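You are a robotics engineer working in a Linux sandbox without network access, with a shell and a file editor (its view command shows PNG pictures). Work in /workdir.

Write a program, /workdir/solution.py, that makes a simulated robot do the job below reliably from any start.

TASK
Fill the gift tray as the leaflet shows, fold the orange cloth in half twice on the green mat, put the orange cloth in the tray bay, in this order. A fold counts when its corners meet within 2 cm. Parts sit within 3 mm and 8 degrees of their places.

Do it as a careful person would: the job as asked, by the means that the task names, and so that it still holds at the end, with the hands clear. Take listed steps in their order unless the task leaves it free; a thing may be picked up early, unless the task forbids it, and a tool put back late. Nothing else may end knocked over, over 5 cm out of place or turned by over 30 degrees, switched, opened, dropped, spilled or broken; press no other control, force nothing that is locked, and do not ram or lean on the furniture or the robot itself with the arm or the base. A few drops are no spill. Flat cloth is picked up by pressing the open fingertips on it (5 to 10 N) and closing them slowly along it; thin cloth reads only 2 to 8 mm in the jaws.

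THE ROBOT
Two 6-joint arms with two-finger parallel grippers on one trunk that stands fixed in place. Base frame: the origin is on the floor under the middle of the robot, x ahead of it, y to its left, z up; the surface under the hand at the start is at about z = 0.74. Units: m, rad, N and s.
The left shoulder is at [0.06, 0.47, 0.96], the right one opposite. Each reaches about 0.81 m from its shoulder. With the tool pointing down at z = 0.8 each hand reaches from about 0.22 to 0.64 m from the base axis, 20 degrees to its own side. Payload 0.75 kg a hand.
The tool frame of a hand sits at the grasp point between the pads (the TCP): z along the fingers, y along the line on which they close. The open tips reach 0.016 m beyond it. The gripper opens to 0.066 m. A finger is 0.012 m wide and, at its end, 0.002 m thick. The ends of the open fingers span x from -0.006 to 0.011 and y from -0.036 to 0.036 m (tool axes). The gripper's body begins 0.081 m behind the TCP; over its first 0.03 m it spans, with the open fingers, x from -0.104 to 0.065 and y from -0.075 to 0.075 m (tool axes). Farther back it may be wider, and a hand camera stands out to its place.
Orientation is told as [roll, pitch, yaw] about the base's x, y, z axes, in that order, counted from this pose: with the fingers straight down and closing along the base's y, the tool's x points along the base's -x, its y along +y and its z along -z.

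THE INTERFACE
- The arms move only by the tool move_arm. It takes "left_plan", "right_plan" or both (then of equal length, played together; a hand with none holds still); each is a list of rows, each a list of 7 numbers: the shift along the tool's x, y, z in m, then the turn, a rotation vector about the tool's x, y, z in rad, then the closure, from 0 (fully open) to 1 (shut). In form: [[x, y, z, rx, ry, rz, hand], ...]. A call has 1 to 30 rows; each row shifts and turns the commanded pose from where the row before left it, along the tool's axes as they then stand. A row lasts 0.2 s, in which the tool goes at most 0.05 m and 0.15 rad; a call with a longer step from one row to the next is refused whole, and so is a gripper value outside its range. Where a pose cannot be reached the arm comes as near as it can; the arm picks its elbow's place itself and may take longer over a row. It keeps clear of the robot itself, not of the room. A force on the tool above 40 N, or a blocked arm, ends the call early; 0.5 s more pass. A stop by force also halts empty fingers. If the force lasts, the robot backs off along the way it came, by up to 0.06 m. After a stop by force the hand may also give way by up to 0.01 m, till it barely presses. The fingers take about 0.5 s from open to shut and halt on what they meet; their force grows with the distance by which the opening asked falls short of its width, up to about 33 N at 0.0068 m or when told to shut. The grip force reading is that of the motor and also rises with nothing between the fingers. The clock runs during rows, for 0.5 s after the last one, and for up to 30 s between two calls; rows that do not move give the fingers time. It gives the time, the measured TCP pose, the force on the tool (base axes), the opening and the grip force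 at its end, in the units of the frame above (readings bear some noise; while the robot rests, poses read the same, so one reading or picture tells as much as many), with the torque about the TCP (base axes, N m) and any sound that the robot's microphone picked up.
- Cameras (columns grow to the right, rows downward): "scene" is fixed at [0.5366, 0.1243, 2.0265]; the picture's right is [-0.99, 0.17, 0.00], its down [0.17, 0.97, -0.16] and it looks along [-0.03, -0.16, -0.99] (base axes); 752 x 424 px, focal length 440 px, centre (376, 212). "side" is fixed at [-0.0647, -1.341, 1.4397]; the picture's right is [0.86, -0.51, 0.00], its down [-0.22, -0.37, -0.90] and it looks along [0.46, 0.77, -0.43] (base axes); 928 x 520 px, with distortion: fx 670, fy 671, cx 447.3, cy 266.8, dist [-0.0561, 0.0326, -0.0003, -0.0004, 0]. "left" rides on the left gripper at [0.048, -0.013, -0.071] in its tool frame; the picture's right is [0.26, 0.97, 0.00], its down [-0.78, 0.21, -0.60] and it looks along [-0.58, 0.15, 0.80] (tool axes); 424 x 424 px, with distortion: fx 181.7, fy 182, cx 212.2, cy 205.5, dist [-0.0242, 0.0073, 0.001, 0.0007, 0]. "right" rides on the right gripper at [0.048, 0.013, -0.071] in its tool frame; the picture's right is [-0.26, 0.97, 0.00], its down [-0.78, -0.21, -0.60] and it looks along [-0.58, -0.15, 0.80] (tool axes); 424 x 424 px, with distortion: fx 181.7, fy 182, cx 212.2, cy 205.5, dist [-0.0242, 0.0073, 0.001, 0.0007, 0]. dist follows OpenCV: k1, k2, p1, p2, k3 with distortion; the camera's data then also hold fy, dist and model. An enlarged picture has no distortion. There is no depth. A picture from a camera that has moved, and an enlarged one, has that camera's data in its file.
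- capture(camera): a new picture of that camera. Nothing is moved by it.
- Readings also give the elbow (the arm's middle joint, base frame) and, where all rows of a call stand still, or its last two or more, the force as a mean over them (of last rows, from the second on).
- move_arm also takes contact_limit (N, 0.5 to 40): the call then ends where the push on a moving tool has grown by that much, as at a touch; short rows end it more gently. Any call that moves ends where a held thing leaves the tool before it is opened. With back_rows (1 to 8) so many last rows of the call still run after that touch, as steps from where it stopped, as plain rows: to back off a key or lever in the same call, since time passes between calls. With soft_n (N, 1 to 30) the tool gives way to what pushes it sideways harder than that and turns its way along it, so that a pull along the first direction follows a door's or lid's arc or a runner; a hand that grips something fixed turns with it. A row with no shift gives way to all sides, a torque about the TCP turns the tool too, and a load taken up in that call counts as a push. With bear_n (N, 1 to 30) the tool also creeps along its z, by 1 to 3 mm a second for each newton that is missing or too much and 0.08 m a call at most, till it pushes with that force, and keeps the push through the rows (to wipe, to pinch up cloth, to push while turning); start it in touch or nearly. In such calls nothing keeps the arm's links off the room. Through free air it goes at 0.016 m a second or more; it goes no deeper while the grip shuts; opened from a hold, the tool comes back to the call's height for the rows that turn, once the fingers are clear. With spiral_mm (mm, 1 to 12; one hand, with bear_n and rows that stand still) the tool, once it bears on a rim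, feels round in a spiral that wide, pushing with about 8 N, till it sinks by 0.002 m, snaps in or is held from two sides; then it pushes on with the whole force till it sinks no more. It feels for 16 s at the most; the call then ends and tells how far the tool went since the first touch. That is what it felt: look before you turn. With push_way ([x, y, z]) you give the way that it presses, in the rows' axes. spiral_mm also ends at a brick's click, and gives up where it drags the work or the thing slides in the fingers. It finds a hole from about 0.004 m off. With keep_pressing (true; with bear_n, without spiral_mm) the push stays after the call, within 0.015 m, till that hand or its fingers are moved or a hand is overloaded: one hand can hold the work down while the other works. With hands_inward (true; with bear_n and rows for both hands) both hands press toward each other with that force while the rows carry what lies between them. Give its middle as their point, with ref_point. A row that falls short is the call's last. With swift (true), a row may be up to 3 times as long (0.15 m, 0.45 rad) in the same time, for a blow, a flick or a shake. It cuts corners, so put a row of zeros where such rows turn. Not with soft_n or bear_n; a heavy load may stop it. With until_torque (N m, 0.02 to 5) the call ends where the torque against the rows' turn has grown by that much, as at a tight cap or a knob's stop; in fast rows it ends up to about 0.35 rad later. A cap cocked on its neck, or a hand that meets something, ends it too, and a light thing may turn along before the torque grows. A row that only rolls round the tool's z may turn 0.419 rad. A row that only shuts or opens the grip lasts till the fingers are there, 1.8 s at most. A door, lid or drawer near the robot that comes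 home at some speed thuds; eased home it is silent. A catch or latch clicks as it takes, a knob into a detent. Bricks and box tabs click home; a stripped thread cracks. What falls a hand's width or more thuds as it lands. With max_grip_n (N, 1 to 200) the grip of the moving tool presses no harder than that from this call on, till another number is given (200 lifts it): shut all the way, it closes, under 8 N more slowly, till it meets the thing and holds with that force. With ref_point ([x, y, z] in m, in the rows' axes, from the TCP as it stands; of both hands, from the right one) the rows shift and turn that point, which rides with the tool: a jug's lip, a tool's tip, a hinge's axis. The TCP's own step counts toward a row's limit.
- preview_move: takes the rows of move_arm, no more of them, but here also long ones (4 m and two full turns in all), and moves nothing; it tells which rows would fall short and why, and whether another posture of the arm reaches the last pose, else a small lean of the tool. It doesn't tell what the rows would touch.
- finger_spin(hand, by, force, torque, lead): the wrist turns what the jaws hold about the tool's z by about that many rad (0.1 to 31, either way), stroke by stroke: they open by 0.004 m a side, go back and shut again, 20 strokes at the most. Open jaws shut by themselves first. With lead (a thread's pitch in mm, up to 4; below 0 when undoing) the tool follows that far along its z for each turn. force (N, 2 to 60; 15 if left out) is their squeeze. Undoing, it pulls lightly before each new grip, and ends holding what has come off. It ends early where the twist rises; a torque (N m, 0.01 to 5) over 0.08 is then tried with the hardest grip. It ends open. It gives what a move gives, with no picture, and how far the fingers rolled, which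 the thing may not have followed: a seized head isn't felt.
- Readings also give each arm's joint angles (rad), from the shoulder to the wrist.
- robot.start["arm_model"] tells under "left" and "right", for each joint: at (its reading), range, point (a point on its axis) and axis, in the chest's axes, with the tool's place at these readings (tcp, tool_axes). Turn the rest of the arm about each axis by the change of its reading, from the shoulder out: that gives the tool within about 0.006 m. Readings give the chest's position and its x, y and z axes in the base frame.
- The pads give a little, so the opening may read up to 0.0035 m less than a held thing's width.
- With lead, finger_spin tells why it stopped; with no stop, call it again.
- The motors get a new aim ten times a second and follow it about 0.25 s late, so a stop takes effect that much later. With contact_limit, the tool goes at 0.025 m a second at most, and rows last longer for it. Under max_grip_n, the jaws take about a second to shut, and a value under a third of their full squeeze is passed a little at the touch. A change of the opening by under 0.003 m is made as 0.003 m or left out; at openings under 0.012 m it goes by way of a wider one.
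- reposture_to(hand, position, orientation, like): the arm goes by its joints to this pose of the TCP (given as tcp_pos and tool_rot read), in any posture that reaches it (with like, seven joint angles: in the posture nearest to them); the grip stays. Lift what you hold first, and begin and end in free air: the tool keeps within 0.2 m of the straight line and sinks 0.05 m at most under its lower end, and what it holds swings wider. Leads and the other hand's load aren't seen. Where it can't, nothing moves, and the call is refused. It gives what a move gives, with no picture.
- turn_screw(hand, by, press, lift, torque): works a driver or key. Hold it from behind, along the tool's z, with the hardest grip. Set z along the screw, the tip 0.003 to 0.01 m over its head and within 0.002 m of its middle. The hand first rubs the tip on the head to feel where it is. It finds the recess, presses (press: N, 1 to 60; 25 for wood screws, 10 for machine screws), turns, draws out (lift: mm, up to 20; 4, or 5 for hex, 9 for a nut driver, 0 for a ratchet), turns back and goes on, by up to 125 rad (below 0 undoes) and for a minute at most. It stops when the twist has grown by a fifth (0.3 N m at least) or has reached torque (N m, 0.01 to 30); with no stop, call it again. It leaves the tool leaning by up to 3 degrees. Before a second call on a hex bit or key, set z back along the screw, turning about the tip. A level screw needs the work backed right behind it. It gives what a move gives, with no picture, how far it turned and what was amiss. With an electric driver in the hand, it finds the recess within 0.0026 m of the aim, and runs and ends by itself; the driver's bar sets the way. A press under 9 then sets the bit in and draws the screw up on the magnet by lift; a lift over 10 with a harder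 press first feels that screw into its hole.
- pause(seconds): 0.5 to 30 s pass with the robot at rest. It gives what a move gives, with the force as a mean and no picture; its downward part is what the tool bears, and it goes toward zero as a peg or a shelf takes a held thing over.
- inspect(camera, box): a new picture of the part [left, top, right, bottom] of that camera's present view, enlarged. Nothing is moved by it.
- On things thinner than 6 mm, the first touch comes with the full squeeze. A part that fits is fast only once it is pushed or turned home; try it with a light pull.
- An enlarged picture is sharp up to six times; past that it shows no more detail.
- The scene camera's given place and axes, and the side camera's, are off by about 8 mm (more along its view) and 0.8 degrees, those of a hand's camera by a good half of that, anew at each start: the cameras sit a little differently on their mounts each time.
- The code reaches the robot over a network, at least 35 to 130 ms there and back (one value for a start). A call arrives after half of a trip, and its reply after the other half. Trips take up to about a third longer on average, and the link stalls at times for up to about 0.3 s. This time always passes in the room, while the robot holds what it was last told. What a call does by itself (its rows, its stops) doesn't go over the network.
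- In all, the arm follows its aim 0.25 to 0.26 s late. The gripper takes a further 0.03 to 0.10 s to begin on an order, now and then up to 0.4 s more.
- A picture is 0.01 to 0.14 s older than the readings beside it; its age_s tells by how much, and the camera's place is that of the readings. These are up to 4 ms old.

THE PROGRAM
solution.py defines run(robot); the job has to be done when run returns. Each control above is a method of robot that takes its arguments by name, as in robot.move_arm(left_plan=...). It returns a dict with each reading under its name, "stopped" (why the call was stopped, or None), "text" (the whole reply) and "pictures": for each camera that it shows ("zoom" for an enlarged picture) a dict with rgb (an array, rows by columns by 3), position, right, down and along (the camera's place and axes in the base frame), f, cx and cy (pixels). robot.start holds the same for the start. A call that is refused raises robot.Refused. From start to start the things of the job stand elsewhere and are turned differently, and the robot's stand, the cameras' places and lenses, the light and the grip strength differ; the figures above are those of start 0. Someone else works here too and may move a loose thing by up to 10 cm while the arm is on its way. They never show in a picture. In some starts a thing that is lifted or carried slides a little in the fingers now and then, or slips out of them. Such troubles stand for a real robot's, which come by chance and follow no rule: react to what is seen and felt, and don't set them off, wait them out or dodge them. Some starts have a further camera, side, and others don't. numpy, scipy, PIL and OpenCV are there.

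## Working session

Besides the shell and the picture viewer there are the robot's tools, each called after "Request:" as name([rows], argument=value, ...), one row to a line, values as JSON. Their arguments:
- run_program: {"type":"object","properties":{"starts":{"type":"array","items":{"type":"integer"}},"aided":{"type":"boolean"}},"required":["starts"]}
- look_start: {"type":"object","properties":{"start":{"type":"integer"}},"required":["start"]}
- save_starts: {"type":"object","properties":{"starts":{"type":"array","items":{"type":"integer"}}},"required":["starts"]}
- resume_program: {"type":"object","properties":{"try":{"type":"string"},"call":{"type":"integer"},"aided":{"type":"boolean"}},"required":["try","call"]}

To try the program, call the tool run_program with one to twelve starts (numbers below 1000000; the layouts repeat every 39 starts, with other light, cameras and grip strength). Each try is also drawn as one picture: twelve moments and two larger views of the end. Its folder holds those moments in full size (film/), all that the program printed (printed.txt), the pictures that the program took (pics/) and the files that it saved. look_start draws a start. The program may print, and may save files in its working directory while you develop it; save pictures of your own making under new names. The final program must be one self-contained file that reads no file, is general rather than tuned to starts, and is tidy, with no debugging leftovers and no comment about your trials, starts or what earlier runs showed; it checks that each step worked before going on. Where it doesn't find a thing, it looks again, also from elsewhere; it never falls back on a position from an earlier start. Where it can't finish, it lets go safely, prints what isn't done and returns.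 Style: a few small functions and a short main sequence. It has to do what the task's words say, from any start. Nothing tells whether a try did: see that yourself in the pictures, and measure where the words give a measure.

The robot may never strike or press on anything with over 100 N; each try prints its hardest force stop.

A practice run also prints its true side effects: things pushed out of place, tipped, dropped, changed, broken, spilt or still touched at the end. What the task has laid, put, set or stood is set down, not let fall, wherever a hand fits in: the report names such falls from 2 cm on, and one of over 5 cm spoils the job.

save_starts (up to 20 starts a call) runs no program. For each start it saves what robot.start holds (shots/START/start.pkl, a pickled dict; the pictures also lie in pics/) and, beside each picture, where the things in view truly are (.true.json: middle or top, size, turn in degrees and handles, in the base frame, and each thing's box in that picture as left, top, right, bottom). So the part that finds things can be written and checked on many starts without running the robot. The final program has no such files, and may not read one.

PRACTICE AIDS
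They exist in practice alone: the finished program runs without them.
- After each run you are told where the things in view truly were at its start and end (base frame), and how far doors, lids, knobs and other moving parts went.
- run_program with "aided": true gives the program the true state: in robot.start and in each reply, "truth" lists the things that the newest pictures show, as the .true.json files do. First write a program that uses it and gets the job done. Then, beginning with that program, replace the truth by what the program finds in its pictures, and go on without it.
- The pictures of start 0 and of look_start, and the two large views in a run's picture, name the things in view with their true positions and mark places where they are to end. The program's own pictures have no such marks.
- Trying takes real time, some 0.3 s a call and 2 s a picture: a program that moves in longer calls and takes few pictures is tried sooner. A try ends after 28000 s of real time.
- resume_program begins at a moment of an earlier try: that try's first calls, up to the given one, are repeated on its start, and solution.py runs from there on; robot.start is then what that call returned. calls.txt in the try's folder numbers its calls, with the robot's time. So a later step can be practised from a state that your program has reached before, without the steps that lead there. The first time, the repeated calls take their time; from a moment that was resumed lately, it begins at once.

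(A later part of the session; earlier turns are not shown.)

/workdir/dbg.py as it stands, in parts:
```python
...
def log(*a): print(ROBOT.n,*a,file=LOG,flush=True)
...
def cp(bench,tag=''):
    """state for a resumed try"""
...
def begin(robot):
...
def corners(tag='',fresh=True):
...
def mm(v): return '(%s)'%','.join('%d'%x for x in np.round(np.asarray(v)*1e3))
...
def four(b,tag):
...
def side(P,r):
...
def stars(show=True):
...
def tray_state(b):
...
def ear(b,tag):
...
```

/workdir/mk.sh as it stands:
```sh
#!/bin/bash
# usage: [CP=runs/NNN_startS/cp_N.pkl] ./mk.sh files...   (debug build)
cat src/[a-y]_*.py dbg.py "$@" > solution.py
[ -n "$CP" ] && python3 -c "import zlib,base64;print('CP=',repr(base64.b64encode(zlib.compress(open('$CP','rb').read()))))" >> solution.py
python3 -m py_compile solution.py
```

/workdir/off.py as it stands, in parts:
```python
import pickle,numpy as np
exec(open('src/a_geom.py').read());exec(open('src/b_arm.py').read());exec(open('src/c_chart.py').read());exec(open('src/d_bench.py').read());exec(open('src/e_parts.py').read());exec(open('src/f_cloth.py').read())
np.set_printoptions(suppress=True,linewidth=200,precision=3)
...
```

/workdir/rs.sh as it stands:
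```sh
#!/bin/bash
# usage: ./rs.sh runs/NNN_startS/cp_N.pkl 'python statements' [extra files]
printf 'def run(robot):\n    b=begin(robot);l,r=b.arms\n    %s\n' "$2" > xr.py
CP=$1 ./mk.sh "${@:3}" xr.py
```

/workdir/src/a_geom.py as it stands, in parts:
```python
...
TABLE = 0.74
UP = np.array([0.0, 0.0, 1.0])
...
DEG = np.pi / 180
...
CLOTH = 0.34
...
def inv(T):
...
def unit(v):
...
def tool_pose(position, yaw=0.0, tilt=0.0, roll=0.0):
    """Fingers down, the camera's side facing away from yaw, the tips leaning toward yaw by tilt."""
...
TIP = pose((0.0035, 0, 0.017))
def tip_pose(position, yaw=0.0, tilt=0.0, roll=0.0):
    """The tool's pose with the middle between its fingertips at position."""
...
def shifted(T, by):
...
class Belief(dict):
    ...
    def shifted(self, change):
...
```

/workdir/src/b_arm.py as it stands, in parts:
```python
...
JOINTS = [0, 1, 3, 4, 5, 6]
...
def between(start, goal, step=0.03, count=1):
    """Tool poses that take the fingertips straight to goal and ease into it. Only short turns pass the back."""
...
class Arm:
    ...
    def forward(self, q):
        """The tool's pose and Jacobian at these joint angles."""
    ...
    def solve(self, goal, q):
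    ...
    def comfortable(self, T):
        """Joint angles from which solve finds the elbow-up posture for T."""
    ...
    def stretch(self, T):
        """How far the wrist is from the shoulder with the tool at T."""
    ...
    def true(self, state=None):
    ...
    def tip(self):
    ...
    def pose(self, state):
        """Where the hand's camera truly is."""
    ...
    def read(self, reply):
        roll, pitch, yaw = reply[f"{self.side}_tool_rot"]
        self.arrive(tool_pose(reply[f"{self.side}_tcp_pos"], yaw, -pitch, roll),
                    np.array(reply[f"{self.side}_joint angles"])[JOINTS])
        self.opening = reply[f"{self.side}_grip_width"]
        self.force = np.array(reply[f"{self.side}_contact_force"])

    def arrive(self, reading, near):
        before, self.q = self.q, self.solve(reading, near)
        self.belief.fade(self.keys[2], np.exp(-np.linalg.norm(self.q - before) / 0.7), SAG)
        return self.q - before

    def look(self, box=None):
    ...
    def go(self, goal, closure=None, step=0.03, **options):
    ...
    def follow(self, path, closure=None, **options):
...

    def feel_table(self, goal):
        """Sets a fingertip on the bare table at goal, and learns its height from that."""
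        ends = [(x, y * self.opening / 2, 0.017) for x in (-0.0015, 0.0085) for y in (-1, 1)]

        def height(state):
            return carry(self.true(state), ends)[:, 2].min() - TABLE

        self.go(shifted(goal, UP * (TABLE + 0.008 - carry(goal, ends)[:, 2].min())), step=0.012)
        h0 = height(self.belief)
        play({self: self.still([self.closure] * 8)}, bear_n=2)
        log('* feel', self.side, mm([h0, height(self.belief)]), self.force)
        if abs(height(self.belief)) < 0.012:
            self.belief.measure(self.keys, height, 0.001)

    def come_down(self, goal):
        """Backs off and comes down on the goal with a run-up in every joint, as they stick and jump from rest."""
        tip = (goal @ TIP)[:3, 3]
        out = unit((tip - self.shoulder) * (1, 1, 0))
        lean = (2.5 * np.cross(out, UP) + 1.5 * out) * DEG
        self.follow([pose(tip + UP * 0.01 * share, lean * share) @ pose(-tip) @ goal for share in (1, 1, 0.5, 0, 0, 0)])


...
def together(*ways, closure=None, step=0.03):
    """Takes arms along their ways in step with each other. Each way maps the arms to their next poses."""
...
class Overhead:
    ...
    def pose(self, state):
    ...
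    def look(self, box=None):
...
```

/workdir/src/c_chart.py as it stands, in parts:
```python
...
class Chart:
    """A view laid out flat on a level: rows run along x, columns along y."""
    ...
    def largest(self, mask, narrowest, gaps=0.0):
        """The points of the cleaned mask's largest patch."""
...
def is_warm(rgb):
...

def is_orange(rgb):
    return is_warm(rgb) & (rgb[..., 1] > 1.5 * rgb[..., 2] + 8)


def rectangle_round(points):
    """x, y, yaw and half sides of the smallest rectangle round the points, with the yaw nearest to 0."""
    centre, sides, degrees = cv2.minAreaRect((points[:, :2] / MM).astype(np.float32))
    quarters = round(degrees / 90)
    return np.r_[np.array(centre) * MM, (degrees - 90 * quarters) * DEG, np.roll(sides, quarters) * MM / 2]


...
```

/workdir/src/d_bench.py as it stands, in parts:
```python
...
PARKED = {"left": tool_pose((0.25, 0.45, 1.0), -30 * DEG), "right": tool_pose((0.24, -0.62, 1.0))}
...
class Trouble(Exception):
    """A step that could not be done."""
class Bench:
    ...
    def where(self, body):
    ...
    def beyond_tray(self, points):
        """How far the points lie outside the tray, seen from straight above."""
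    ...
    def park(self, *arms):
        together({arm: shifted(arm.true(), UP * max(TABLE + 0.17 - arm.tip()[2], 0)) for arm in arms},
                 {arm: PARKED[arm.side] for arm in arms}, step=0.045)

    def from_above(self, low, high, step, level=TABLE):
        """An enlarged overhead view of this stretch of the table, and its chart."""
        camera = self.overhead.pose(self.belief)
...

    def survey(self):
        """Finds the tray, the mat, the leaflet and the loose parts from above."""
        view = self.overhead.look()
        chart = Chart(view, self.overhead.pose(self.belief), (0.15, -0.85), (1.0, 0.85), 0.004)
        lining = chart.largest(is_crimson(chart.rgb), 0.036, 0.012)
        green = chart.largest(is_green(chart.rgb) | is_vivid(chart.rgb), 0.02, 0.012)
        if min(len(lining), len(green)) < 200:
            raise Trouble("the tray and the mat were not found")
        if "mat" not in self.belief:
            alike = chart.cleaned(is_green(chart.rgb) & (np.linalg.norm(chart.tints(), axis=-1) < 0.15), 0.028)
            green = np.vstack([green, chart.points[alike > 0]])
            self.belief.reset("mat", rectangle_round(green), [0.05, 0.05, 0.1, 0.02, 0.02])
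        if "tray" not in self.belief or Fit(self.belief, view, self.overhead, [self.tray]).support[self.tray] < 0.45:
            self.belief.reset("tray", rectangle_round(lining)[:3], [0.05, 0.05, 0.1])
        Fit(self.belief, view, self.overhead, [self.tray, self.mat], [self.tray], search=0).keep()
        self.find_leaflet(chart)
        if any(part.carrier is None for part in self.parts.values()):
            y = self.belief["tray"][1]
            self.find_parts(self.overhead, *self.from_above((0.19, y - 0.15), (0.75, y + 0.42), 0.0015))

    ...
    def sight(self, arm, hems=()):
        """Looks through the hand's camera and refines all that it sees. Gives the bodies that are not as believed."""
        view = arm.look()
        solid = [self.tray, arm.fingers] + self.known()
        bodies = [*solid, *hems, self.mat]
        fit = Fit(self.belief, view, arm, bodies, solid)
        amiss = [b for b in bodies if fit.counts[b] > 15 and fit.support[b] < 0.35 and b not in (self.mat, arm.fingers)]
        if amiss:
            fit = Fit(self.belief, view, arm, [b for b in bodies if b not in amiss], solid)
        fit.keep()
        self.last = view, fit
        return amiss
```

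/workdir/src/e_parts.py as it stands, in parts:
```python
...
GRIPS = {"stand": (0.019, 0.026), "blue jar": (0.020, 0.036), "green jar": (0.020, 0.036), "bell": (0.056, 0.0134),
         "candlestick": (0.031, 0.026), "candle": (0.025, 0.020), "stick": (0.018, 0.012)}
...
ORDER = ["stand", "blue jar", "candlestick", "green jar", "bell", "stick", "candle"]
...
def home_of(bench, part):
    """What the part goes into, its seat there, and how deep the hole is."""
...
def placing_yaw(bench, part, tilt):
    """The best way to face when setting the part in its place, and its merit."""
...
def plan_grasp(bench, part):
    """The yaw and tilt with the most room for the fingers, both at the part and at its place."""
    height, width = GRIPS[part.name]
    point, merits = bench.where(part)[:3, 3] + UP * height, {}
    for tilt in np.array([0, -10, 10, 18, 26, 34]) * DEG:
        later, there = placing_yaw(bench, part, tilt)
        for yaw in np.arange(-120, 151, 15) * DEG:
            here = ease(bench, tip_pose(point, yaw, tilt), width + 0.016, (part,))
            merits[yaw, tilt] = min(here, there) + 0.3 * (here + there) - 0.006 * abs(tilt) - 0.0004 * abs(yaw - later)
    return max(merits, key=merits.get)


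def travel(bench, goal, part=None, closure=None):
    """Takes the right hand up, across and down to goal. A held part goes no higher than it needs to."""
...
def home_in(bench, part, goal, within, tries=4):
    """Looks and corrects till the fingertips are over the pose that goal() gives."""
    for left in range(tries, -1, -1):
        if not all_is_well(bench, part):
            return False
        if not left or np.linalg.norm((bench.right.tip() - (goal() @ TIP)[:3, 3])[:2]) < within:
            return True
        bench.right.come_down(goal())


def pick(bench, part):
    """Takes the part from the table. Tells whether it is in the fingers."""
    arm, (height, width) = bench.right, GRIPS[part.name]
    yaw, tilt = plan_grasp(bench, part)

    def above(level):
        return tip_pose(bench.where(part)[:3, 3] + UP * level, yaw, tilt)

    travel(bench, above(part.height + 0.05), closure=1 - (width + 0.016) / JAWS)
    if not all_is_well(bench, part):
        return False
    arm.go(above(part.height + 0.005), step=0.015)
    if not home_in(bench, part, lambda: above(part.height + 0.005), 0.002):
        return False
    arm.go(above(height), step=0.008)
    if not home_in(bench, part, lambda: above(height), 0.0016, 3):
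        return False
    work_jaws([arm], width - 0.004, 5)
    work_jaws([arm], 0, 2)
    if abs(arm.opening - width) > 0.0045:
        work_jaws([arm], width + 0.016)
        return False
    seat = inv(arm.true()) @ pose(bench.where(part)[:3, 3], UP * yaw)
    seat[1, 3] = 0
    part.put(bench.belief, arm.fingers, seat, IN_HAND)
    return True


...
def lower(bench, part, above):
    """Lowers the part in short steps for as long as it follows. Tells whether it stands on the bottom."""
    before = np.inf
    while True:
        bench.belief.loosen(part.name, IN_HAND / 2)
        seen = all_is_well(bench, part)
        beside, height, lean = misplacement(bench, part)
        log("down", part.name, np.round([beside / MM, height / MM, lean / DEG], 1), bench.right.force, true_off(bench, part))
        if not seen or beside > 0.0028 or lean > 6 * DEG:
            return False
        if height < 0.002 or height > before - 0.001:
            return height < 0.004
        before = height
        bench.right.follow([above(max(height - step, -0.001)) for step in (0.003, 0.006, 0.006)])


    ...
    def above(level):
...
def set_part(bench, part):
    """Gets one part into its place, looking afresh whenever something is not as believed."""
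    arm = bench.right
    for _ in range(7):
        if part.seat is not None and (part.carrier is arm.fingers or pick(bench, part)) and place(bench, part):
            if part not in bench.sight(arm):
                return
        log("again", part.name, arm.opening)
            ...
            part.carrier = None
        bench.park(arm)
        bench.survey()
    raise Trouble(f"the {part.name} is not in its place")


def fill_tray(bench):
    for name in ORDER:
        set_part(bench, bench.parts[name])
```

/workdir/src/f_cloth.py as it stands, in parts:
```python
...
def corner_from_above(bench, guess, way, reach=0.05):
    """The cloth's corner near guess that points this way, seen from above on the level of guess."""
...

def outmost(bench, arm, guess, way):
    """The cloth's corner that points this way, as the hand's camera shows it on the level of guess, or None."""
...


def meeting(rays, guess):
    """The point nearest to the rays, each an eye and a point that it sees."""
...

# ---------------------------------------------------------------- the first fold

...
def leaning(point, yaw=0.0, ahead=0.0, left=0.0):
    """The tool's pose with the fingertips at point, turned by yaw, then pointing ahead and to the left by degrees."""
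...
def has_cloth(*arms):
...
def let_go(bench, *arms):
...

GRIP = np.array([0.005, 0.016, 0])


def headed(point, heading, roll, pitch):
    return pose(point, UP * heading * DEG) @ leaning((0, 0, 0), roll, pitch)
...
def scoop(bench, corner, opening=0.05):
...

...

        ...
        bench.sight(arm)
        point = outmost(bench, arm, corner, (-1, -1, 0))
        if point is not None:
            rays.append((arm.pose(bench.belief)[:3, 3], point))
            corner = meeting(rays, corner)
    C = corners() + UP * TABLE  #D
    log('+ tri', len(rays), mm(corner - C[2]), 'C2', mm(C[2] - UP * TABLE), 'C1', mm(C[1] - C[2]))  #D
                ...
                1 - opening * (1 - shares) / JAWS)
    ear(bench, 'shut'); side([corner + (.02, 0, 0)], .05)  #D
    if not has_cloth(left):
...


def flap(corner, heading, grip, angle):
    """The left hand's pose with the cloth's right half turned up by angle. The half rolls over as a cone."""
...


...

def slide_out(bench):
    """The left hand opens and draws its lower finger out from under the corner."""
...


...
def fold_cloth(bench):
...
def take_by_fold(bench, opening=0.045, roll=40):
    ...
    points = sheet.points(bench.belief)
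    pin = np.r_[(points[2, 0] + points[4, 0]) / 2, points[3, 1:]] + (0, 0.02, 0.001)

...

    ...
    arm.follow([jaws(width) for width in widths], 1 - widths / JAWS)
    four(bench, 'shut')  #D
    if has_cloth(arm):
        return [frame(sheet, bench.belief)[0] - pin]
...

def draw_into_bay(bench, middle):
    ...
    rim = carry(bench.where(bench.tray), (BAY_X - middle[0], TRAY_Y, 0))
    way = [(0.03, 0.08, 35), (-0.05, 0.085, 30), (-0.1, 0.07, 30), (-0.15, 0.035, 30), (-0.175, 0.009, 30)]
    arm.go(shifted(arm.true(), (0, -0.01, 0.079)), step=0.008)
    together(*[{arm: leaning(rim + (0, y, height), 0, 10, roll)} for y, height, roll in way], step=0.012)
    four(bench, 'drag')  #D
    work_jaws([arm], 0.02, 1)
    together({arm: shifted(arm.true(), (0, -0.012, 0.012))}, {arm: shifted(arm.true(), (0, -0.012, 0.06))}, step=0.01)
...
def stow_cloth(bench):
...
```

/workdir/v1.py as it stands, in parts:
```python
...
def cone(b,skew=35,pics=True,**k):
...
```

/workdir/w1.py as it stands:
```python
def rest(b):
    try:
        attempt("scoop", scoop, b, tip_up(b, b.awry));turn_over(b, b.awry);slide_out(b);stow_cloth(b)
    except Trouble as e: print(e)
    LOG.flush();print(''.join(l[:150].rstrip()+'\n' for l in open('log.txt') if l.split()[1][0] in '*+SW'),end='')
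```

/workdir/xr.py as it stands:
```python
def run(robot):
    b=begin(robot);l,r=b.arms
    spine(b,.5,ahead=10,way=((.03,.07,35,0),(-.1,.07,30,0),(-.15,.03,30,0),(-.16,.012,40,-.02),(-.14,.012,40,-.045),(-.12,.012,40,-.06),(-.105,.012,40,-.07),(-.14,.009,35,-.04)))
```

View /workdir/tmp/a.png

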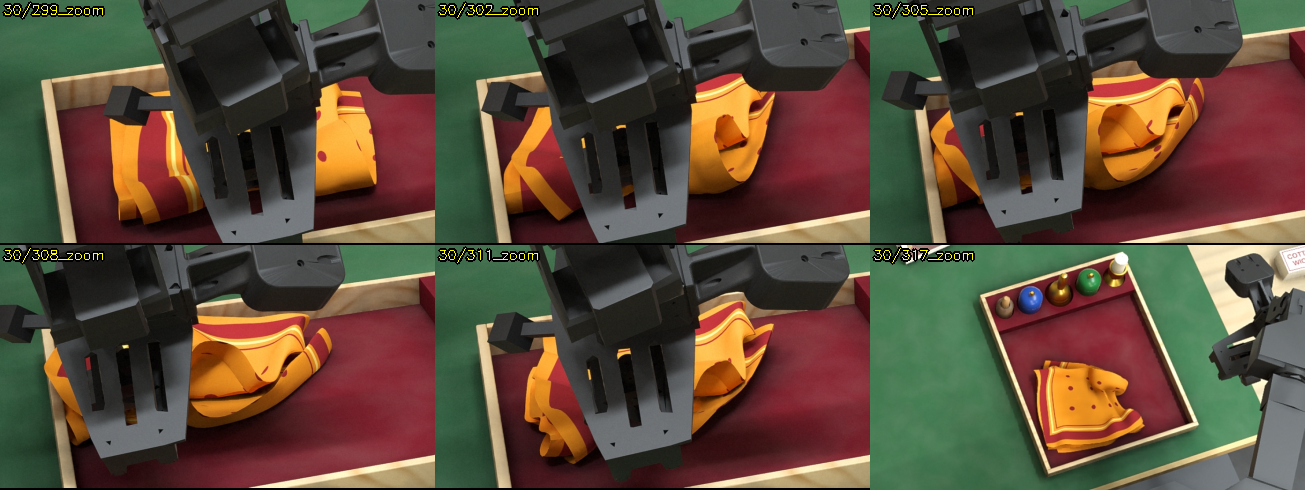

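```bash
cd /workdir; python3 - <<'E'
s=open('src/f_cloth.py').read()
a=s.index('def flap(');b=s.index('def slide_out')
s=s[:a]+'''def flap(corner, heading, angle):
    """The left hand's pose with the cloth's right half turned up by angle. The half rolls over as a cone."""
    rise, apex = max(np.sin(angle * DEG), 0), pose((0.03, 0.003 - CLOTH / 2, 0))
    hinge = pose(rotvec=-UP * 35 * DEG * rise ** (0.7 if angle < 90 else 2))[:3, 0]
    flat = leaning((0.007, 0.022 - CLOTH, 0), 90, 90 - 46 * np.cos(angle * DEG))
    slack = 0.012 * rise * np.cross(hinge, UP) + UP * 0.016 * abs(np.cos(angle * DEG))
    return pose(corner, UP * heading) @ shifted(apex @ pose(rotvec=-hinge * angle * DEG) @ inv(apex) @ flat, slack)


def turn_over(bench, awry):
    """The right hand lets go. The left one turns the right half over and brings its corner onto the lower one."""
    left, right = bench.arms
    together({left: headed((0.345, -0.135, TABLE + 0.03), -10, 102, 46),
              right: leaning((0.472, -0.122, TABLE + 0.02), 93, 3, -8) @ awry}, step=0.01)
    let_go(bench, right)
    corner = corner_from_above(bench, np.r_[left.tip()[:2] + (-0.01, 0.31), TABLE], (-1, 1, 0), 0.09)
    heading, rays = np.arctan2(*(corner - left.tip() + (0.005, 0.016, 0))[1::-1]) - 90 * DEG, []
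    C = corners(); log('+ alone hd %.1f' % (heading / DEG), 'K-tip', mm(C[1] + UP * TABLE - left.tip()), mm(C[2] + UP * TABLE - left.tip()), 'J', mm((corner - C[3])[:2]), mm(C[0] - C[3])); J0 = corner  #D
    left.go(flap(corner, heading, 20), step=0.01)
    for first, last in ((20, 134), (134, 158), (158, 170)):
        left.follow([flap(corner, heading, angle) for angle in [*range(first + 3, last + 1, 3), last]])
        corner = sharpen(bench, left, corner, (-1, 1, 0), rays)
        log('+ J', len(rays), mm(corner - J0))  #D
    left.go(shifted(flap(corner, heading, 180), (0.008, 0.004, -0.007)), step=0.005)
    four(bench, 'turned')  #D
    if not has_cloth(left):
        raise Trouble("the cloth slipped from the fingers")


'''+s[b:]
s=s.replace('GRIP = np.array([0.005, 0.016, 0])\n\n\n','')
a=s.index('def outmost');b=s.index('# ---------------------------------------------------------------- the first fold')
s=s[:a]+'''def sharpen(bench, arm, corner, way, rays):
    """Adds the hand camera's ray to the cloth's corner that points this way. Gives the point nearest to all rays."""
    chart = Chart(arm.look(), arm.pose(bench.belief), corner - 0.07, corner + 0.07, 0.001, corner[2])
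    points = chart.largest(is_warm(chart.rgb) & (bench.beyond_tray(chart.points) > 0.002), 0.003)
    if len(points) > 150:
        point = points[np.argmax(points @ way)]
        if chart.seen[np.linalg.norm(chart.points - point, axis=-1) < 0.005].all() and abs(point - corner).max() < 0.06:
            rays.append((point, np.eye(3) - np.outer(*[unit(point - chart.eye)] * 2)))
    terms = [*rays, (corner, 0.01 * np.eye(3))]
    return np.linalg.solve(sum(across for _, across in terms), sum(across @ point for point, across in terms))


'''+s[b:]
s=s.replace('''        point = outmost(bench, arm, corner, (-1, -1, 0))
        if point is not None:
            rays.append((arm.pose(bench.belief)[:3, 3], point))
            corner = meeting(rays, corner)
''','''        corner = sharpen(bench, arm, corner, (-1, -1, 0), rays)
''')
s=s.replace("ear(bench, 'shut'); side([corner + (.02, 0, 0)], .05)","ear(bench, 'shut')")
s=s.replace("pin = np.r_[(points[2, 0] + points[4, 0]) / 2, points[3, 1:]] + (0, 0.02, 0.001)","pin = np.r_[points[:, 0].mean(), points[3, 1:]] + (0.005, 0.02, 0.001)")
s=s.replace("way = [(0.03, 0.08, 35), (-0.05, 0.085, 30), (-0.1, 0.07, 30), (-0.15, 0.035, 30), (-0.175, 0.009, 30)]","way = [(0.03, 0.068, 35), (-0.1, 0.068, 30), (-0.15, 0.03, 30), (-0.175, 0.009, 30)]").replace("(0, -0.01, 0.079)","(0, -0.01, 0.067)")
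s=s.replace("    four(bench, 'shut')  #D\n","").replace("    four(bench, 'drag')  #D\n","")
open('src/f_cloth.py','w').write(s)
E
sed -n '/^3[0-9] /,/^7[5-9] /p' runs/145_start21/log.txt | cut -c1-150 | grep -v WRIST | head -60
```

```text
31 sight r fing1.0(110) blue ja1.0(105) candles0.8(95) mat1.0(62) d [ 1.6  0.8 -0.2] [-0.  -0.2 -0.1] tip [ 251.1 -222.6  840.4] 
33 sight r fing0.9(126) blue ja0.9(125) candles0.7(108) mat1.0(85) d [2.  0.6 0.2] [-0.2 -0.1  0. ] tip [ 250.9 -216.2  795.2] 
35 sight r fing0.9(146) blue ja0.9(141) candles0.4(46) mat1.0(44) d [ 1.7  1.3 -0.2] [-0.3  0.  -0. ] tip [ 248.2 -217.7  761. ] 
38 STOP?  right hand out of reach, approached as far as the arm can: row 22 (row 22: the arm can't take that pose from this posture; short by 0.005 m 
39 sight r tray0.7(127) fing0.9(140) stand1.0(4) blue ja0.9(128) bell0.6(17) candle1.0(79) mat0.4(37) d [0.5 0.  1.4] [-0.3 -0.4 -0.2] tip [ 372.  -30
41 sight r tray0.7(90) fing0.8(144) stand1.0(7) blue ja0.9(126) green j0.6(122) stick1.0(54) mat0.5(45) d [-0.4  1.2  1. ] [-0.3 -0.2  0.1] tip [ 441.
43 sight r tray0.9(74) fing1.0(145) stand1.0(72) blue ja0.9(129) mat1.0(21) d [-0.2  1.5  0.7] [-0.2  0.  -0. ] tip [ 488.8 -372.1  807.6] 
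45 sight r tray0.9(59) fing1.0(146) stand1.0(105) blue ja0.9(114) mat0.9(29) d [0.3 1.3 0.9] [-0.2 -0.  -0. ] tip [ 507.1 -386.8  793.4] 
45 over blue jar [ 1.2 17.8  0.6] T(1,1,18)2
47 sight r tray0.9(69) fing1.0(145) stand1.0(111) blue ja0.9(90) mat0.0(29) d [0.4 1.5 0.6] [-0.1 -0.1 -0. ] tip [ 505.5 -387.1  782.9] 
47 down blue jar [0.4 7.7 0.3] [-9.8 -5.3  2.2] T(0,0,7)2
49 sight r tray0.9(74) fing1.0(146) stand1.0(112) blue ja0.9(79) mat0.0(34) d [0.5 1.2 0.7] [-0.1 -0.  -0.1] tip [ 507.3 -386.3  778.1] 
49 down blue jar [1.8 2.9 0.5] [-2.5 -1.9  3.8] T(1,1,2)2
51 sight r tray0.9(80) fing1.0(145) stand1.0(111) blue ja0.8(78) mat0.0(34) d [0.  1.4 0.3] [-0.1 -0.1 -0. ] tip [ 507.  -386.4  775.5] 
51 down blue jar [1.3 0.2 0.5] [1.9 1.4 4.7] T(1,1,0)2
54 sight r tray0.9(102) fing1.0(189) stand1.0(62) blue ja1.0(78) mat1.0(42) d [0.4 1.4 1.2] [-0.1  0.  -0.1] tip [ 504.3 -386.8  821. ] 
54 checkpoint candlestick
57 sight r tray1.0(46) fing0.9(182) bell0.9(53) candles0.9(78) candle1.0(63) stick1.0(37) mat1.0(90) d [-0.2 -1.   0. ] [ 0.1 -0.2 -0. ] tip [ 285.  -
59 sight r fing0.8(186) bell1.0(39) candles1.0(94) candle1.0(59) mat1.0(80) d [ 0.7 -0.6 -0.1] [-0.  0. -0.] tip [ 284.4 -162.5  792. ] 
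61 sight r fing0.8(186) bell1.0(35) candles0.9(90) candle1.0(60) mat1.0(83) d [ 1.  -0.8  0.3] [-0.1  0.  -0.1] tip [ 282.4 -163.5  791.2] 
63 sight r fing0.8(182) bell1.0(39) candles1.0(95) candle1.0(56) mat1.0(80) d [ 0.9 -0.7  0.1] [-0.1 -0.   0. ] tip [ 283.  -162.3  791.7] 
65 sight r fing0.8(186) bell1.0(35) candles1.0(92) candle1.0(60) mat1.0(83) d [ 1.  -0.6  0.2] [-0. -0.  0.] tip [ 283.  -163.6  792.5] 
67 sight r fing0.8(184) bell1.0(37) candles0.9(91) candle1.0(59) mat1.0(81) d [ 1.  -0.6  0.1] [-0.1  0.  -0.1] tip [ 282.5 -163.7  791. ] 
69 sight r fing0.9(158) bell1.0(25) candles0.4(107) candle1.0(37) mat1.0(83) d [ 1.8 -1.   0.8] [-0.1  0.  -0.3] tip [ 284.8 -159.9  774.5] 
71 sight r fing0.9(152) bell1.0(26) candles0.5(92) candle1.0(51) mat1.0(87) d [ 0.8 -0.6 -0. ] [-0.1  0.   0. ] tip [ 285.3 -166.5  773.9] 
73 sight r fing0.8(160) bell1.0(21) candle1.0(38) mat1.0(89) d [ 1.1 -0.4  0.2] [-0.1 -0.  -0. ] tip [ 281.3 -162.4  773.2] AMISS ['candlestick']
73 again candlestick 0.0418
76 again candlestick 0.0422
```

```bash
cd /workdir; ./rs.sh runs/145_start30/cp_201.pkl 'rest(b)' w1.py
```

```text
(no output)
```

Request:
resume_program(try="runs/145_start30", call=201, aided=true)

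```text
start 30: the program ran to its end; ended at 395 s after 49 calls; force stops 0; side effects: none; picture: runs/156_start30/film.png
truly, at the start (base frame, m): incense stand middle [0.526, -0.207, 0.757], turned -169.0 degrees; blue powder jar middle [0.605, -0.418, 0.765], turned 145.0 degrees; brass bell middle [0.572, -0.301, 0.779], turned 139.0 degrees; green powder jar middle [0.358, -0.265, 0.765], turned -14.0 degrees; brass candlestick middle [0.279, -0.298, 0.763], turned -128.0 degrees; white candle middle [0.461, -0.225, 0.765], turned -2.0 degrees; stubby incense stick middle [0.427, -0.302, 0.758], turned 3.0 degrees; orange cloth middle [0.439, 0.009, 0.742], its own corners [[0.257, 0.16, 0.74], [0.282, -0.168, 0.74], [0.621, -0.144, 0.74], [0.596, 0.185, 0.74]], 100% lying open; green mat top [0.547, -0.18, 0.74], turned -90.0 degrees; tray bay top [0.365, -0.485, 0.745], turned -90.0 degrees; red-lined gift tray middle [0.396, -0.485, 0.752], turned -90.0 degrees; leaflet middle [0.768, -0.468, 0.873], turned -82.0 degrees
truly, at the end (base frame, m): incense stand middle [0.513, -0.391, 0.769], turned -169.0 degrees; blue powder jar middle [0.512, -0.433, 0.777], turned 145.0 degrees; brass bell middle [0.512, -0.482, 0.791], turned 139.0 degrees; green powder jar middle [0.512, -0.531, 0.777], turned -14.0 degrees; brass candlestick middle [0.513, -0.578, 0.775], turned -128.0 degrees; white candle middle [0.513, -0.577, 0.807], turned -2.0 degrees; stubby incense stick middle [0.513, -0.39, 0.792], turned 7.0 degrees; orange cloth middle [0.379, -0.485, 0.75], its own corners [[0.309, -0.406, 0.746], [0.311, -0.41, 0.75], [0.322, -0.401, 0.755], [0.32, -0.4, 0.745]], 21% lying open; green mat top [0.547, -0.18, 0.74], turned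 -90.0 degrees; tray bay top [0.365, -0.485, 0.745], turned -90.0 degrees; floor fan vanes middle [0.447, 0.684, 0.99], turned to 0.0 degrees (shut 0.0, open 180.0); red-lined gift tray middle [0.396, -0.485, 0.752], turned -90.0 degrees; gold parcel middle [0.337, -0.875, 0.757], turned -85.0 degrees; wick packet middle [0.447, -0.875, 0.755], turned -93.0 degrees
truly, parts that move: floor fan vanes turns from 0 (shut) to 180 (open) degrees: 0 at the start, 0 to 0 on the way, 0 at the end; teal box lid flap turns from 90 (shut) to 0 (open) degrees: 0 at the start, 0 to 0 on the way, 0 at the end
209 WRIST left 55 0.559 [  77.   57.   57.  -51.   58. -166.]
213 + tri 3 (-8,2,-6) C2 (363,-118,36) C1 (-8,2,-5)
213 WRIST left 55 0.575 [  72.   65.   48.  -51.   55. -169.]
214 WRIST left 55 0.575 [  74.   63.   50.  -51.   56. -168.]
216 + shut tip (370,-109,37) C1 (-8,-6,12) C2 (-1,-14,5) C3 (333,205) C0 (-8,-4,1) [0.0018, 0.0015]
216 WRIST left 56 0.591 [  77.   70.   37.  -49.   62. -171.]
221 + alone hd 2.5 K-tip (-14,-9,12) (-6,-16,5) J (-6,-3) (-8,-3,1)
225 + J 0 (0,0,0)
227 + J 1 (-3,-15,1)
229 + J 2 (-3,-16,-1)
231 + turned C3 (334,168,0) (-7,-3,0) (0,-11,19) (8,1,10) max 21 open 0.22 w [0.0018, 0.0195]
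236 * FOLD2 C3 (331,169,0) (-7,-3,1) (-15,-12,5) (-1,-2,11) max 19 open 0.22 w [0.0117, 0.0195]
249 * BAY C3 (320,-400,5) (-11,-6,1) (-9,-10,5) (2,-1,11) max 17 open 0.21 w [0.0117, 0.0204]
```

```bash
cd /workdir; sed -i 's/(0.008, 0.004, -0.007)/(0.011, 0.007, -0.007)/' src/f_cloth.py; python3 - <<'E'
import cv2,numpy as np
d='runs/145_start21'
ims=[cv2.imread(d+'/pics/%03d_right.png'%n) if 0 else cv2.imread(d+'/fit%03d.jpg'%n)[150:480,160:490] for n in(35,67,69,71,73)]
cv2.imwrite('tmp/a.png',np.hstack(ims))
E
sed -n 1,45p src/a_geom.py; sed -n 94,100p src/c_chart.py
```

```text
import cv2
import numpy as np
from scipy.ndimage import gaussian_filter, map_coordinates
from scipy.optimize import linear_sum_assignment
from scipy.spatial.transform import Rotation

TABLE = 0.74
UP = np.array([0.0, 0.0, 1.0])
MM = 0.001
DEG = np.pi / 180

# Half length, half width, wall, rim height and floor height of the tray.
TRAY_X, TRAY_Y, WALL, RIM, FLOOR = 0.153, 0.122, 0.006, 0.024, 0.005
CLOTH = 0.34
BAY_X, BLOCK_X, WELL_X, WELL_FLOOR = -0.031, 0.085, 0.116, 0.012
# The leaflet's row of wells from left to right: (y on the tray, radius).
WELLS = {"stand": (0.094, 0.0147), "blue jar": (0.053, 0.0197), "bell": (0.0023, 0.0227),
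         "green jar": (-0.046, 0.0197), "candlestick": (-0.092, 0.0177)}

# For each part that goes into another: which one, and how high in it its foot rests.
SOCKETS = {"stick": ("stand", 0.022), "candle": ("candlestick", 0.0295)}

# Profiles of the turned parts as (radius, height) in mm.
JAR = [(16.2, 0), (18, 1.8), (18, 32), (16.5, 37.5), (12, 42), (2.6, 44.5), (4.3, 47), (1.7, 51)]
PROFILES = {
    "stand": [(11.2, 0), (13, 2), (13, 30), (11.3, 34)],
    "blue jar": JAR,
    "green jar": JAR,
    "bell": [(20, 0), (21, 1), (21, 2.5), (19, 6.5), (17.3, 14), (14.5, 29), (12, 34), (5.6, 38.5),
             (6.7, 50), (6.7, 74), (4, 79)],
    "candlestick": [(15, 0), (16, 1), (16, 3.5), (5.6, 9), (5.6, 22), (13, 27), (13, 43), (14, 45), (14, 46)],
    "candle": [(9, 0), (10, 1), (10, 45.5), (1.5, 51)],
    "stick": [(5, 0), (6, 1), (6, 30), (3, 36)],
}


# ---------------------------------------------------------------- poses

def pose(position=(0, 0, 0), rotvec=(0, 0, 0)):
    T = np.eye(4)
    T[:3, :3] = cv2.Rodrigues(np.array(rotvec, float))[0]
    T[:3, 3] = position
    return T


    for _ in range(len(parts) + 3):
        away = np.linalg.norm(points - points[maps.max(0).argmax()], axis=1)
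        scores.append(maps[:, away < 0.012].max(1))
        places.append(points[away < 0.012][maps[:, away < 0.012].argmax(1)])
        maps[:, away < 0.022] = 0
    spots, owners = linear_sum_assignment(np.square(scores), maximize=True)
    return {parts[j]: places[i][j] for i, j in zip(spots, owners) if scores[i][j] > 0.45}
```

View /workdir/tmp/a.png

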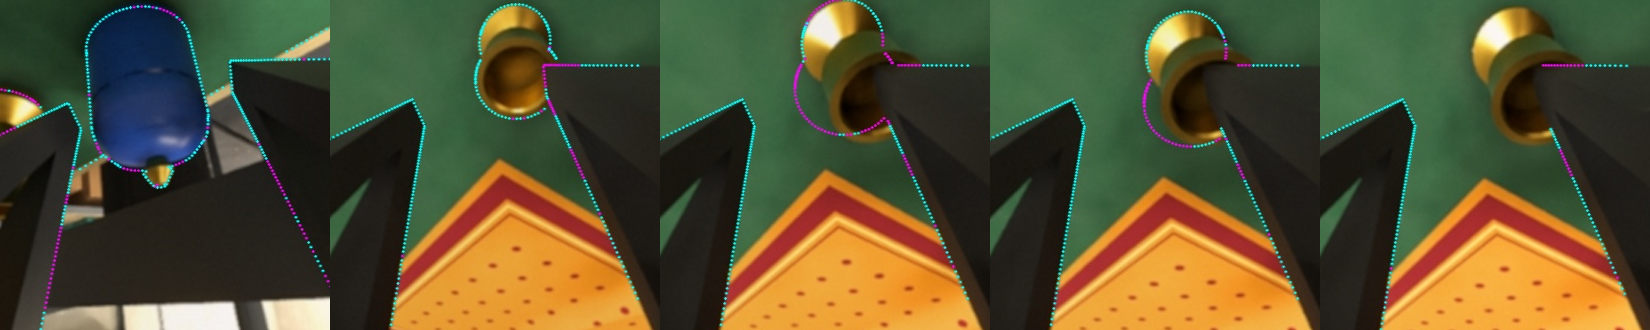

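```bash
cd /workdir; grep -E "^(2[5-9]|3[0-9]|5[4-9]|6[0-9]) " runs/145_start21/log.txt | grep -E "WRIST|STOP" | cut -c1-250; grep -E "^(2[0-9]|30) " runs/145_start21/log.txt | cut -c1-140 | tail -4; python3 - <<'E'
import json
t=json.load(open('shots/21/pics/000_scene.true.json'))
t=t if isinstance(t,list) else t.get('things',t)
for x in t: print(x['name'],x.get('centre'))
E
cat > w2.py <<'E'
def why(b):
    p=b.parts['candlestick'];r=b.right;yaw,tilt=plan_grasp(b,p);print(np.round(r.q/DEG),yaw/DEG,tilt/DEG,b.where(p)[:3,3])
    T=tip_pose(b.where(p)[:3,3]+UP*.05,yaw,tilt);print(np.round(r.solve(T,r.comfortable(T))/DEG),r.stretch(T));q=r.q
    for X in between(r.true(),T): q=r.solve(X,q)
    print(np.round(q/DEG),np.round(r.limits.T/DEG),b.belief[r.keys[0]]/DEG)
E
cat > tmp/off2.py <<'E'
import sys,pickle,io
src=''.join(open(f'src/{n}').read() for n in('a_geom.py','b_arm.py','c_chart.py','d_bench.py','e_parts.py','f_cloth.py'))+open('dbg.py').read()
exec(src)
class U(pickle.Unpickler):
    def persistent_load(s,k): return globals()[k]
def load(f): return U(open(f,'rb')).load()
E
python3 -c "
exec(open('tmp/off2.py').read());exec(open('w2.py').read());why(load('runs/145_start21/cp_54.pkl'))"
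```

```text
37 WRIST right -77 0.491 [ 24.  40.  83. 148. -75. -52.]
38 STOP?  right hand out of reach, approached as far as the arm can: row 22 (row 22: the arm can't take that pose from this posture; short by 0.005 m and 0.105 rad)
39 WRIST right -75 0.493 [ 25.  42.  82. 147. -75. -51.]
54 WRIST right -83 0.5 [  56.   16.  111.  175.  -52. -175.]
57 WRIST right -50 0.385 [  56.   21.  113.  175.  -44. -175.]
59 WRIST right -44 0.385 [  56.   21.  113.  175.  -44. -175.]
61 WRIST right -44 0.384 [  56.   21.  113.  175.  -44. -175.]
63 WRIST right -44 0.384 [  56.   21.  113.  175.  -44. -175.]
65 WRIST right -44 0.384 [  56.   21.  113.  175.  -44. -175.]
67 WRIST right -43 0.382 [  56.   24.  114.  175.  -41. -175.]
69 WRIST right -41 0.382 [  56.   24.  114.  175.  -41. -175.]
25 sight r tray0.9(160) fing0.8(129) stand1.0(34) stick1.0(40) mat0.0(34) d [0.2 1.2 0.3] [-0.1  0.  -0.1] tip [ 507.2 -344.6  766.8] 
25 down stand [1.  0.6 0.7] [2.3 1.4 9.8] T(1,-1,0)0
28 sight r tray1.0(210) fing0.9(183) stand1.0(52) stick1.0(18) mat1.0(45) d [0.2 1.6 0.6] [-0.2 -0.1  0. ] tip [ 504.2 -343.4  796.4] 
28 checkpoint blue jar
incense stand [0.586, -0.159, 0.757]
blue powder jar [0.254, -0.215, 0.765]
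brass bell [0.452, -0.237, 0.779]
green powder jar [0.527, -0.233, 0.765]
brass candlestick [0.275, -0.154, 0.763]
white candle [0.37, -0.26, 0.765]
stubby incense stick [0.513, -0.284, 0.758]
orange cloth [0.483, 0.07, 0.742]
green mat None
tray bay None
red-lined gift tray [0.396, -0.435, 0.752]
[ 26.  40.  81. 146. -83. -53.] 90.0 0.0 [ 0.27114953 -0.15502921  0.74005769]
[ 56.  22. 112.  -0.  46. -34.] 0.3849452176420851
[  56.   21.  113.  175.  -44. -175.] [[-175. -104.    2. -175. -105. -175.]
 [ 175.   70.  178.  175.  126.  175.]] [-0.70153171 -0.10216291 -0.00972698  1.00670794  2.80000929 -0.3791338 ]
```

```bash
cd /workdir; python3 - <<'E'
import re
def sub(f,a,b):
    s=open(f).read();assert a in s,(f,a);open(f,'w').write(s.replace(a,b))
def cut(f,a,b,new=''):
    s=open(f).read();i=s.index(a);j=s.index(b,i) if b else len(s);open(f,'w').write(s[:i]+new+s[j:])
B,C,D,E,F=['src/'+n for n in('b_arm.py','c_chart.py','d_bench.py','e_parts.py','f_cloth.py')]
cut(B,'    def feel_table','    def come_down','''    def untangle(self):
        """Turns the wrist back if it has gone over to its other side. The hand has to be in free air."""
        if self.q[4] < 0:
            T = self.forward(self.q)[0]
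            like = np.insert(self.solve(T, self.comfortable(T)), 2, 0)
            self.read(self.robot.reposture_to(hand=self.side, position=self.reading[0], orientation=self.reading[1],
                                              like=like.tolist()))
            self.aim, self.slack = self.q, np.zeros(6)
            log('* untangled', np.round(self.q / DEG))  #D

''')
sub(B,'''        roll, pitch, yaw = reply[f"{self.side}_tool_rot"]
        self.arrive(tool_pose(reply[f"{self.side}_tcp_pos"], yaw, -pitch, roll),
                    np.array(reply[f"{self.side}_joint angles"])[JOINTS])
        self.opening = reply[f"{self.side}_grip_width"]
        self.force = np.array(reply[f"{self.side}_contact_force"])
''','''        self.reading = position, (roll, pitch, yaw) = [list(reply[f"{self.side}_{k}"]) for k in ("tcp_pos", "tool_rot")]
        self.arrive(tool_pose(position, yaw, -pitch, roll), np.array(reply[f"{self.side}_joint angles"])[JOINTS])
        self.opening = reply[f"{self.side}_grip_width"]
''')
sub(B,'        return self.q - before\n','')
cut(C,'def is_orange','def rectangle_round')
sub(D,'''                 {arm: PARKED[arm.side] for arm in arms}, step=0.045)
''','''                 {arm: PARKED[arm.side] for arm in arms}, step=0.045)
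        for arm in arms:
            arm.untangle()
''')
sub(D,'        self.last = view, fit\n','        self.last = view, fit  #D\n')
sub(D,'''    def survey(self):
        """Finds the tray, the mat, the leaflet and the loose parts from above."""''','''    def survey(self, wider=0.0):
        """Finds the tray, the mat, the leaflet and the loose parts from above."""''')
sub(D,'''self.from_above((0.19, y - 0.15), (0.75, y + 0.42), 0.0015))''','''self.from_above((0.19, y - 0.15 - wider), (0.75, y + 0.42 + wider), 0.0015))''')
sub(E,'''    return max(merits, key=merits.get)
''','''    ranked = sorted(merits, key=merits.get, reverse=True)
    return next((grasp for grasp in ranked[:25] if wrist_stays_bent(bench, part, *grasp)), ranked[0])


def wrist_stays_bent(bench, part, yaw, tilt):
    """Tells whether the wrist keeps away from its straight, singular posture while it carries the part."""
    arm, (holder, seat, _) = bench.right, home_of(bench, part)
    lift = UP * (GRIPS[part.name][0] + 0.07)
    start = tip_pose(bench.where(part)[:3, 3] + lift, yaw, tilt)
    goal = tip_pose((bench.where(holder) @ seat)[:3, 3] + lift, placing_yaw(bench, part, tilt)[0], tilt)
    return all(arm.solve(T, arm.comfortable(T))[4] > 18 * DEG for T in [start, *between(start, goal, 0.05)])
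''')
sub(E,'''        if not left or np.linalg.norm((bench.right.tip() - (goal() @ TIP)[:3, 3])[:2]) < within:
            return True
        bench.right.come_down(goal())
''','''        miss = np.linalg.norm((bench.right.tip() - (goal() @ TIP)[:3, 3])[:2])
        if not left or miss < within:
            return miss < 0.005
        bench.right.come_down(goal())
''')
sub(E,'''    travel(bench, above(part.height + 0.05), closure''','''    if arm.q[4] < 0:
        bench.park(arm)
    travel(bench, above(part.height + 0.05), closure''')
sub(E,', bench.right.force, true_off',', true_off')
sub(E,'    for _ in range(7):\n        if part.seat','    for tries in range(7):\n        if part.seat')
sub(E,'        bench.survey()\n','        bench.survey(0.25 if tries > 1 and part.seat is None else 0)\n')
s=open(E).read();s=re.sub(r'(?m)^(\s+log\(.*\))$',r'\1  #D',s);open(E,'w').write(s)
cut(E,'def fill_tray',None,'''def fill_tray(bench):
    y = bench.belief["tray"][1]
    for lookout in (tool_pose((0.32, y, 0.93), 0, 10 * DEG), tool_pose((0.38, y + 0.17, 0.9), 60 * DEG)):
        bench.right.go(lookout, step=0.045)
        bench.sight(bench.right)
    for name in ORDER:
        cp(bench, name)  #D
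        set_part(bench, bench.parts[name])
    bench.park(bench.right)
    cp(bench, 'filled')  #D
''')
E
cat > src/g_main.py <<'E'


# ---------------------------------------------------------------- the job

def run(robot):
    bench = begin(robot)  #D
    try:
        bench.park(*bench.arms)
        bench.survey()
        fill_tray(bench)
        fold_cloth(bench)
        stow_cloth(bench)
    except (Trouble, robot.Refused) as trouble:
        print("Not done:", trouble)
    tray_state(bench); stars(False)  #D
E
python3 -c "
exec(open('tmp/off2.py').read());b=load('runs/145_start21/cp_28.pkl');p=b.parts['blue jar'];t=time.time();print(np.array(plan_grasp(b,p))/DEG,time.time()-t)
wrist_stays_bent=lambda*a:True;print(np.array(plan_grasp(b,p))/DEG)"; ./mk.sh; cat sm.py
```

```text
[-15. -10.] 0.676530122756958
[150.  34.]
import sys,glob,re
run=sys.argv[1];keys=sys.argv[2].split(',') if len(sys.argv)>2 else ['FOLD1','tri','FOLD2','BAY','odd']
if run=='-': run=sorted(glob.glob('runs/*'))[-1][5:8]
D=sorted(glob.glob(f'runs/{run}_*'),key=lambda d:int(d.split('start')[1]))
for k in keys:
    for d in D:
        s=d.split('start')[1]
        for l in open(d+'/log.txt'):
            l=l.rstrip()
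            if k=='odd':
                if any(w in l for w in('STOP','again','miss*','no pinch')): print(s,l[:130])
            elif k=='cp':
                if 'checkpoint fi' in l or 'checkpoint fo' in l: print(s,l.replace('checkpoint ',''),end='; ')
            elif re.search(r'[*+] '+k+r'\b',l): print(s,re.sub(r' w \[.*','',re.sub(r'^\d+ [*+] ','',l))[:150])
```

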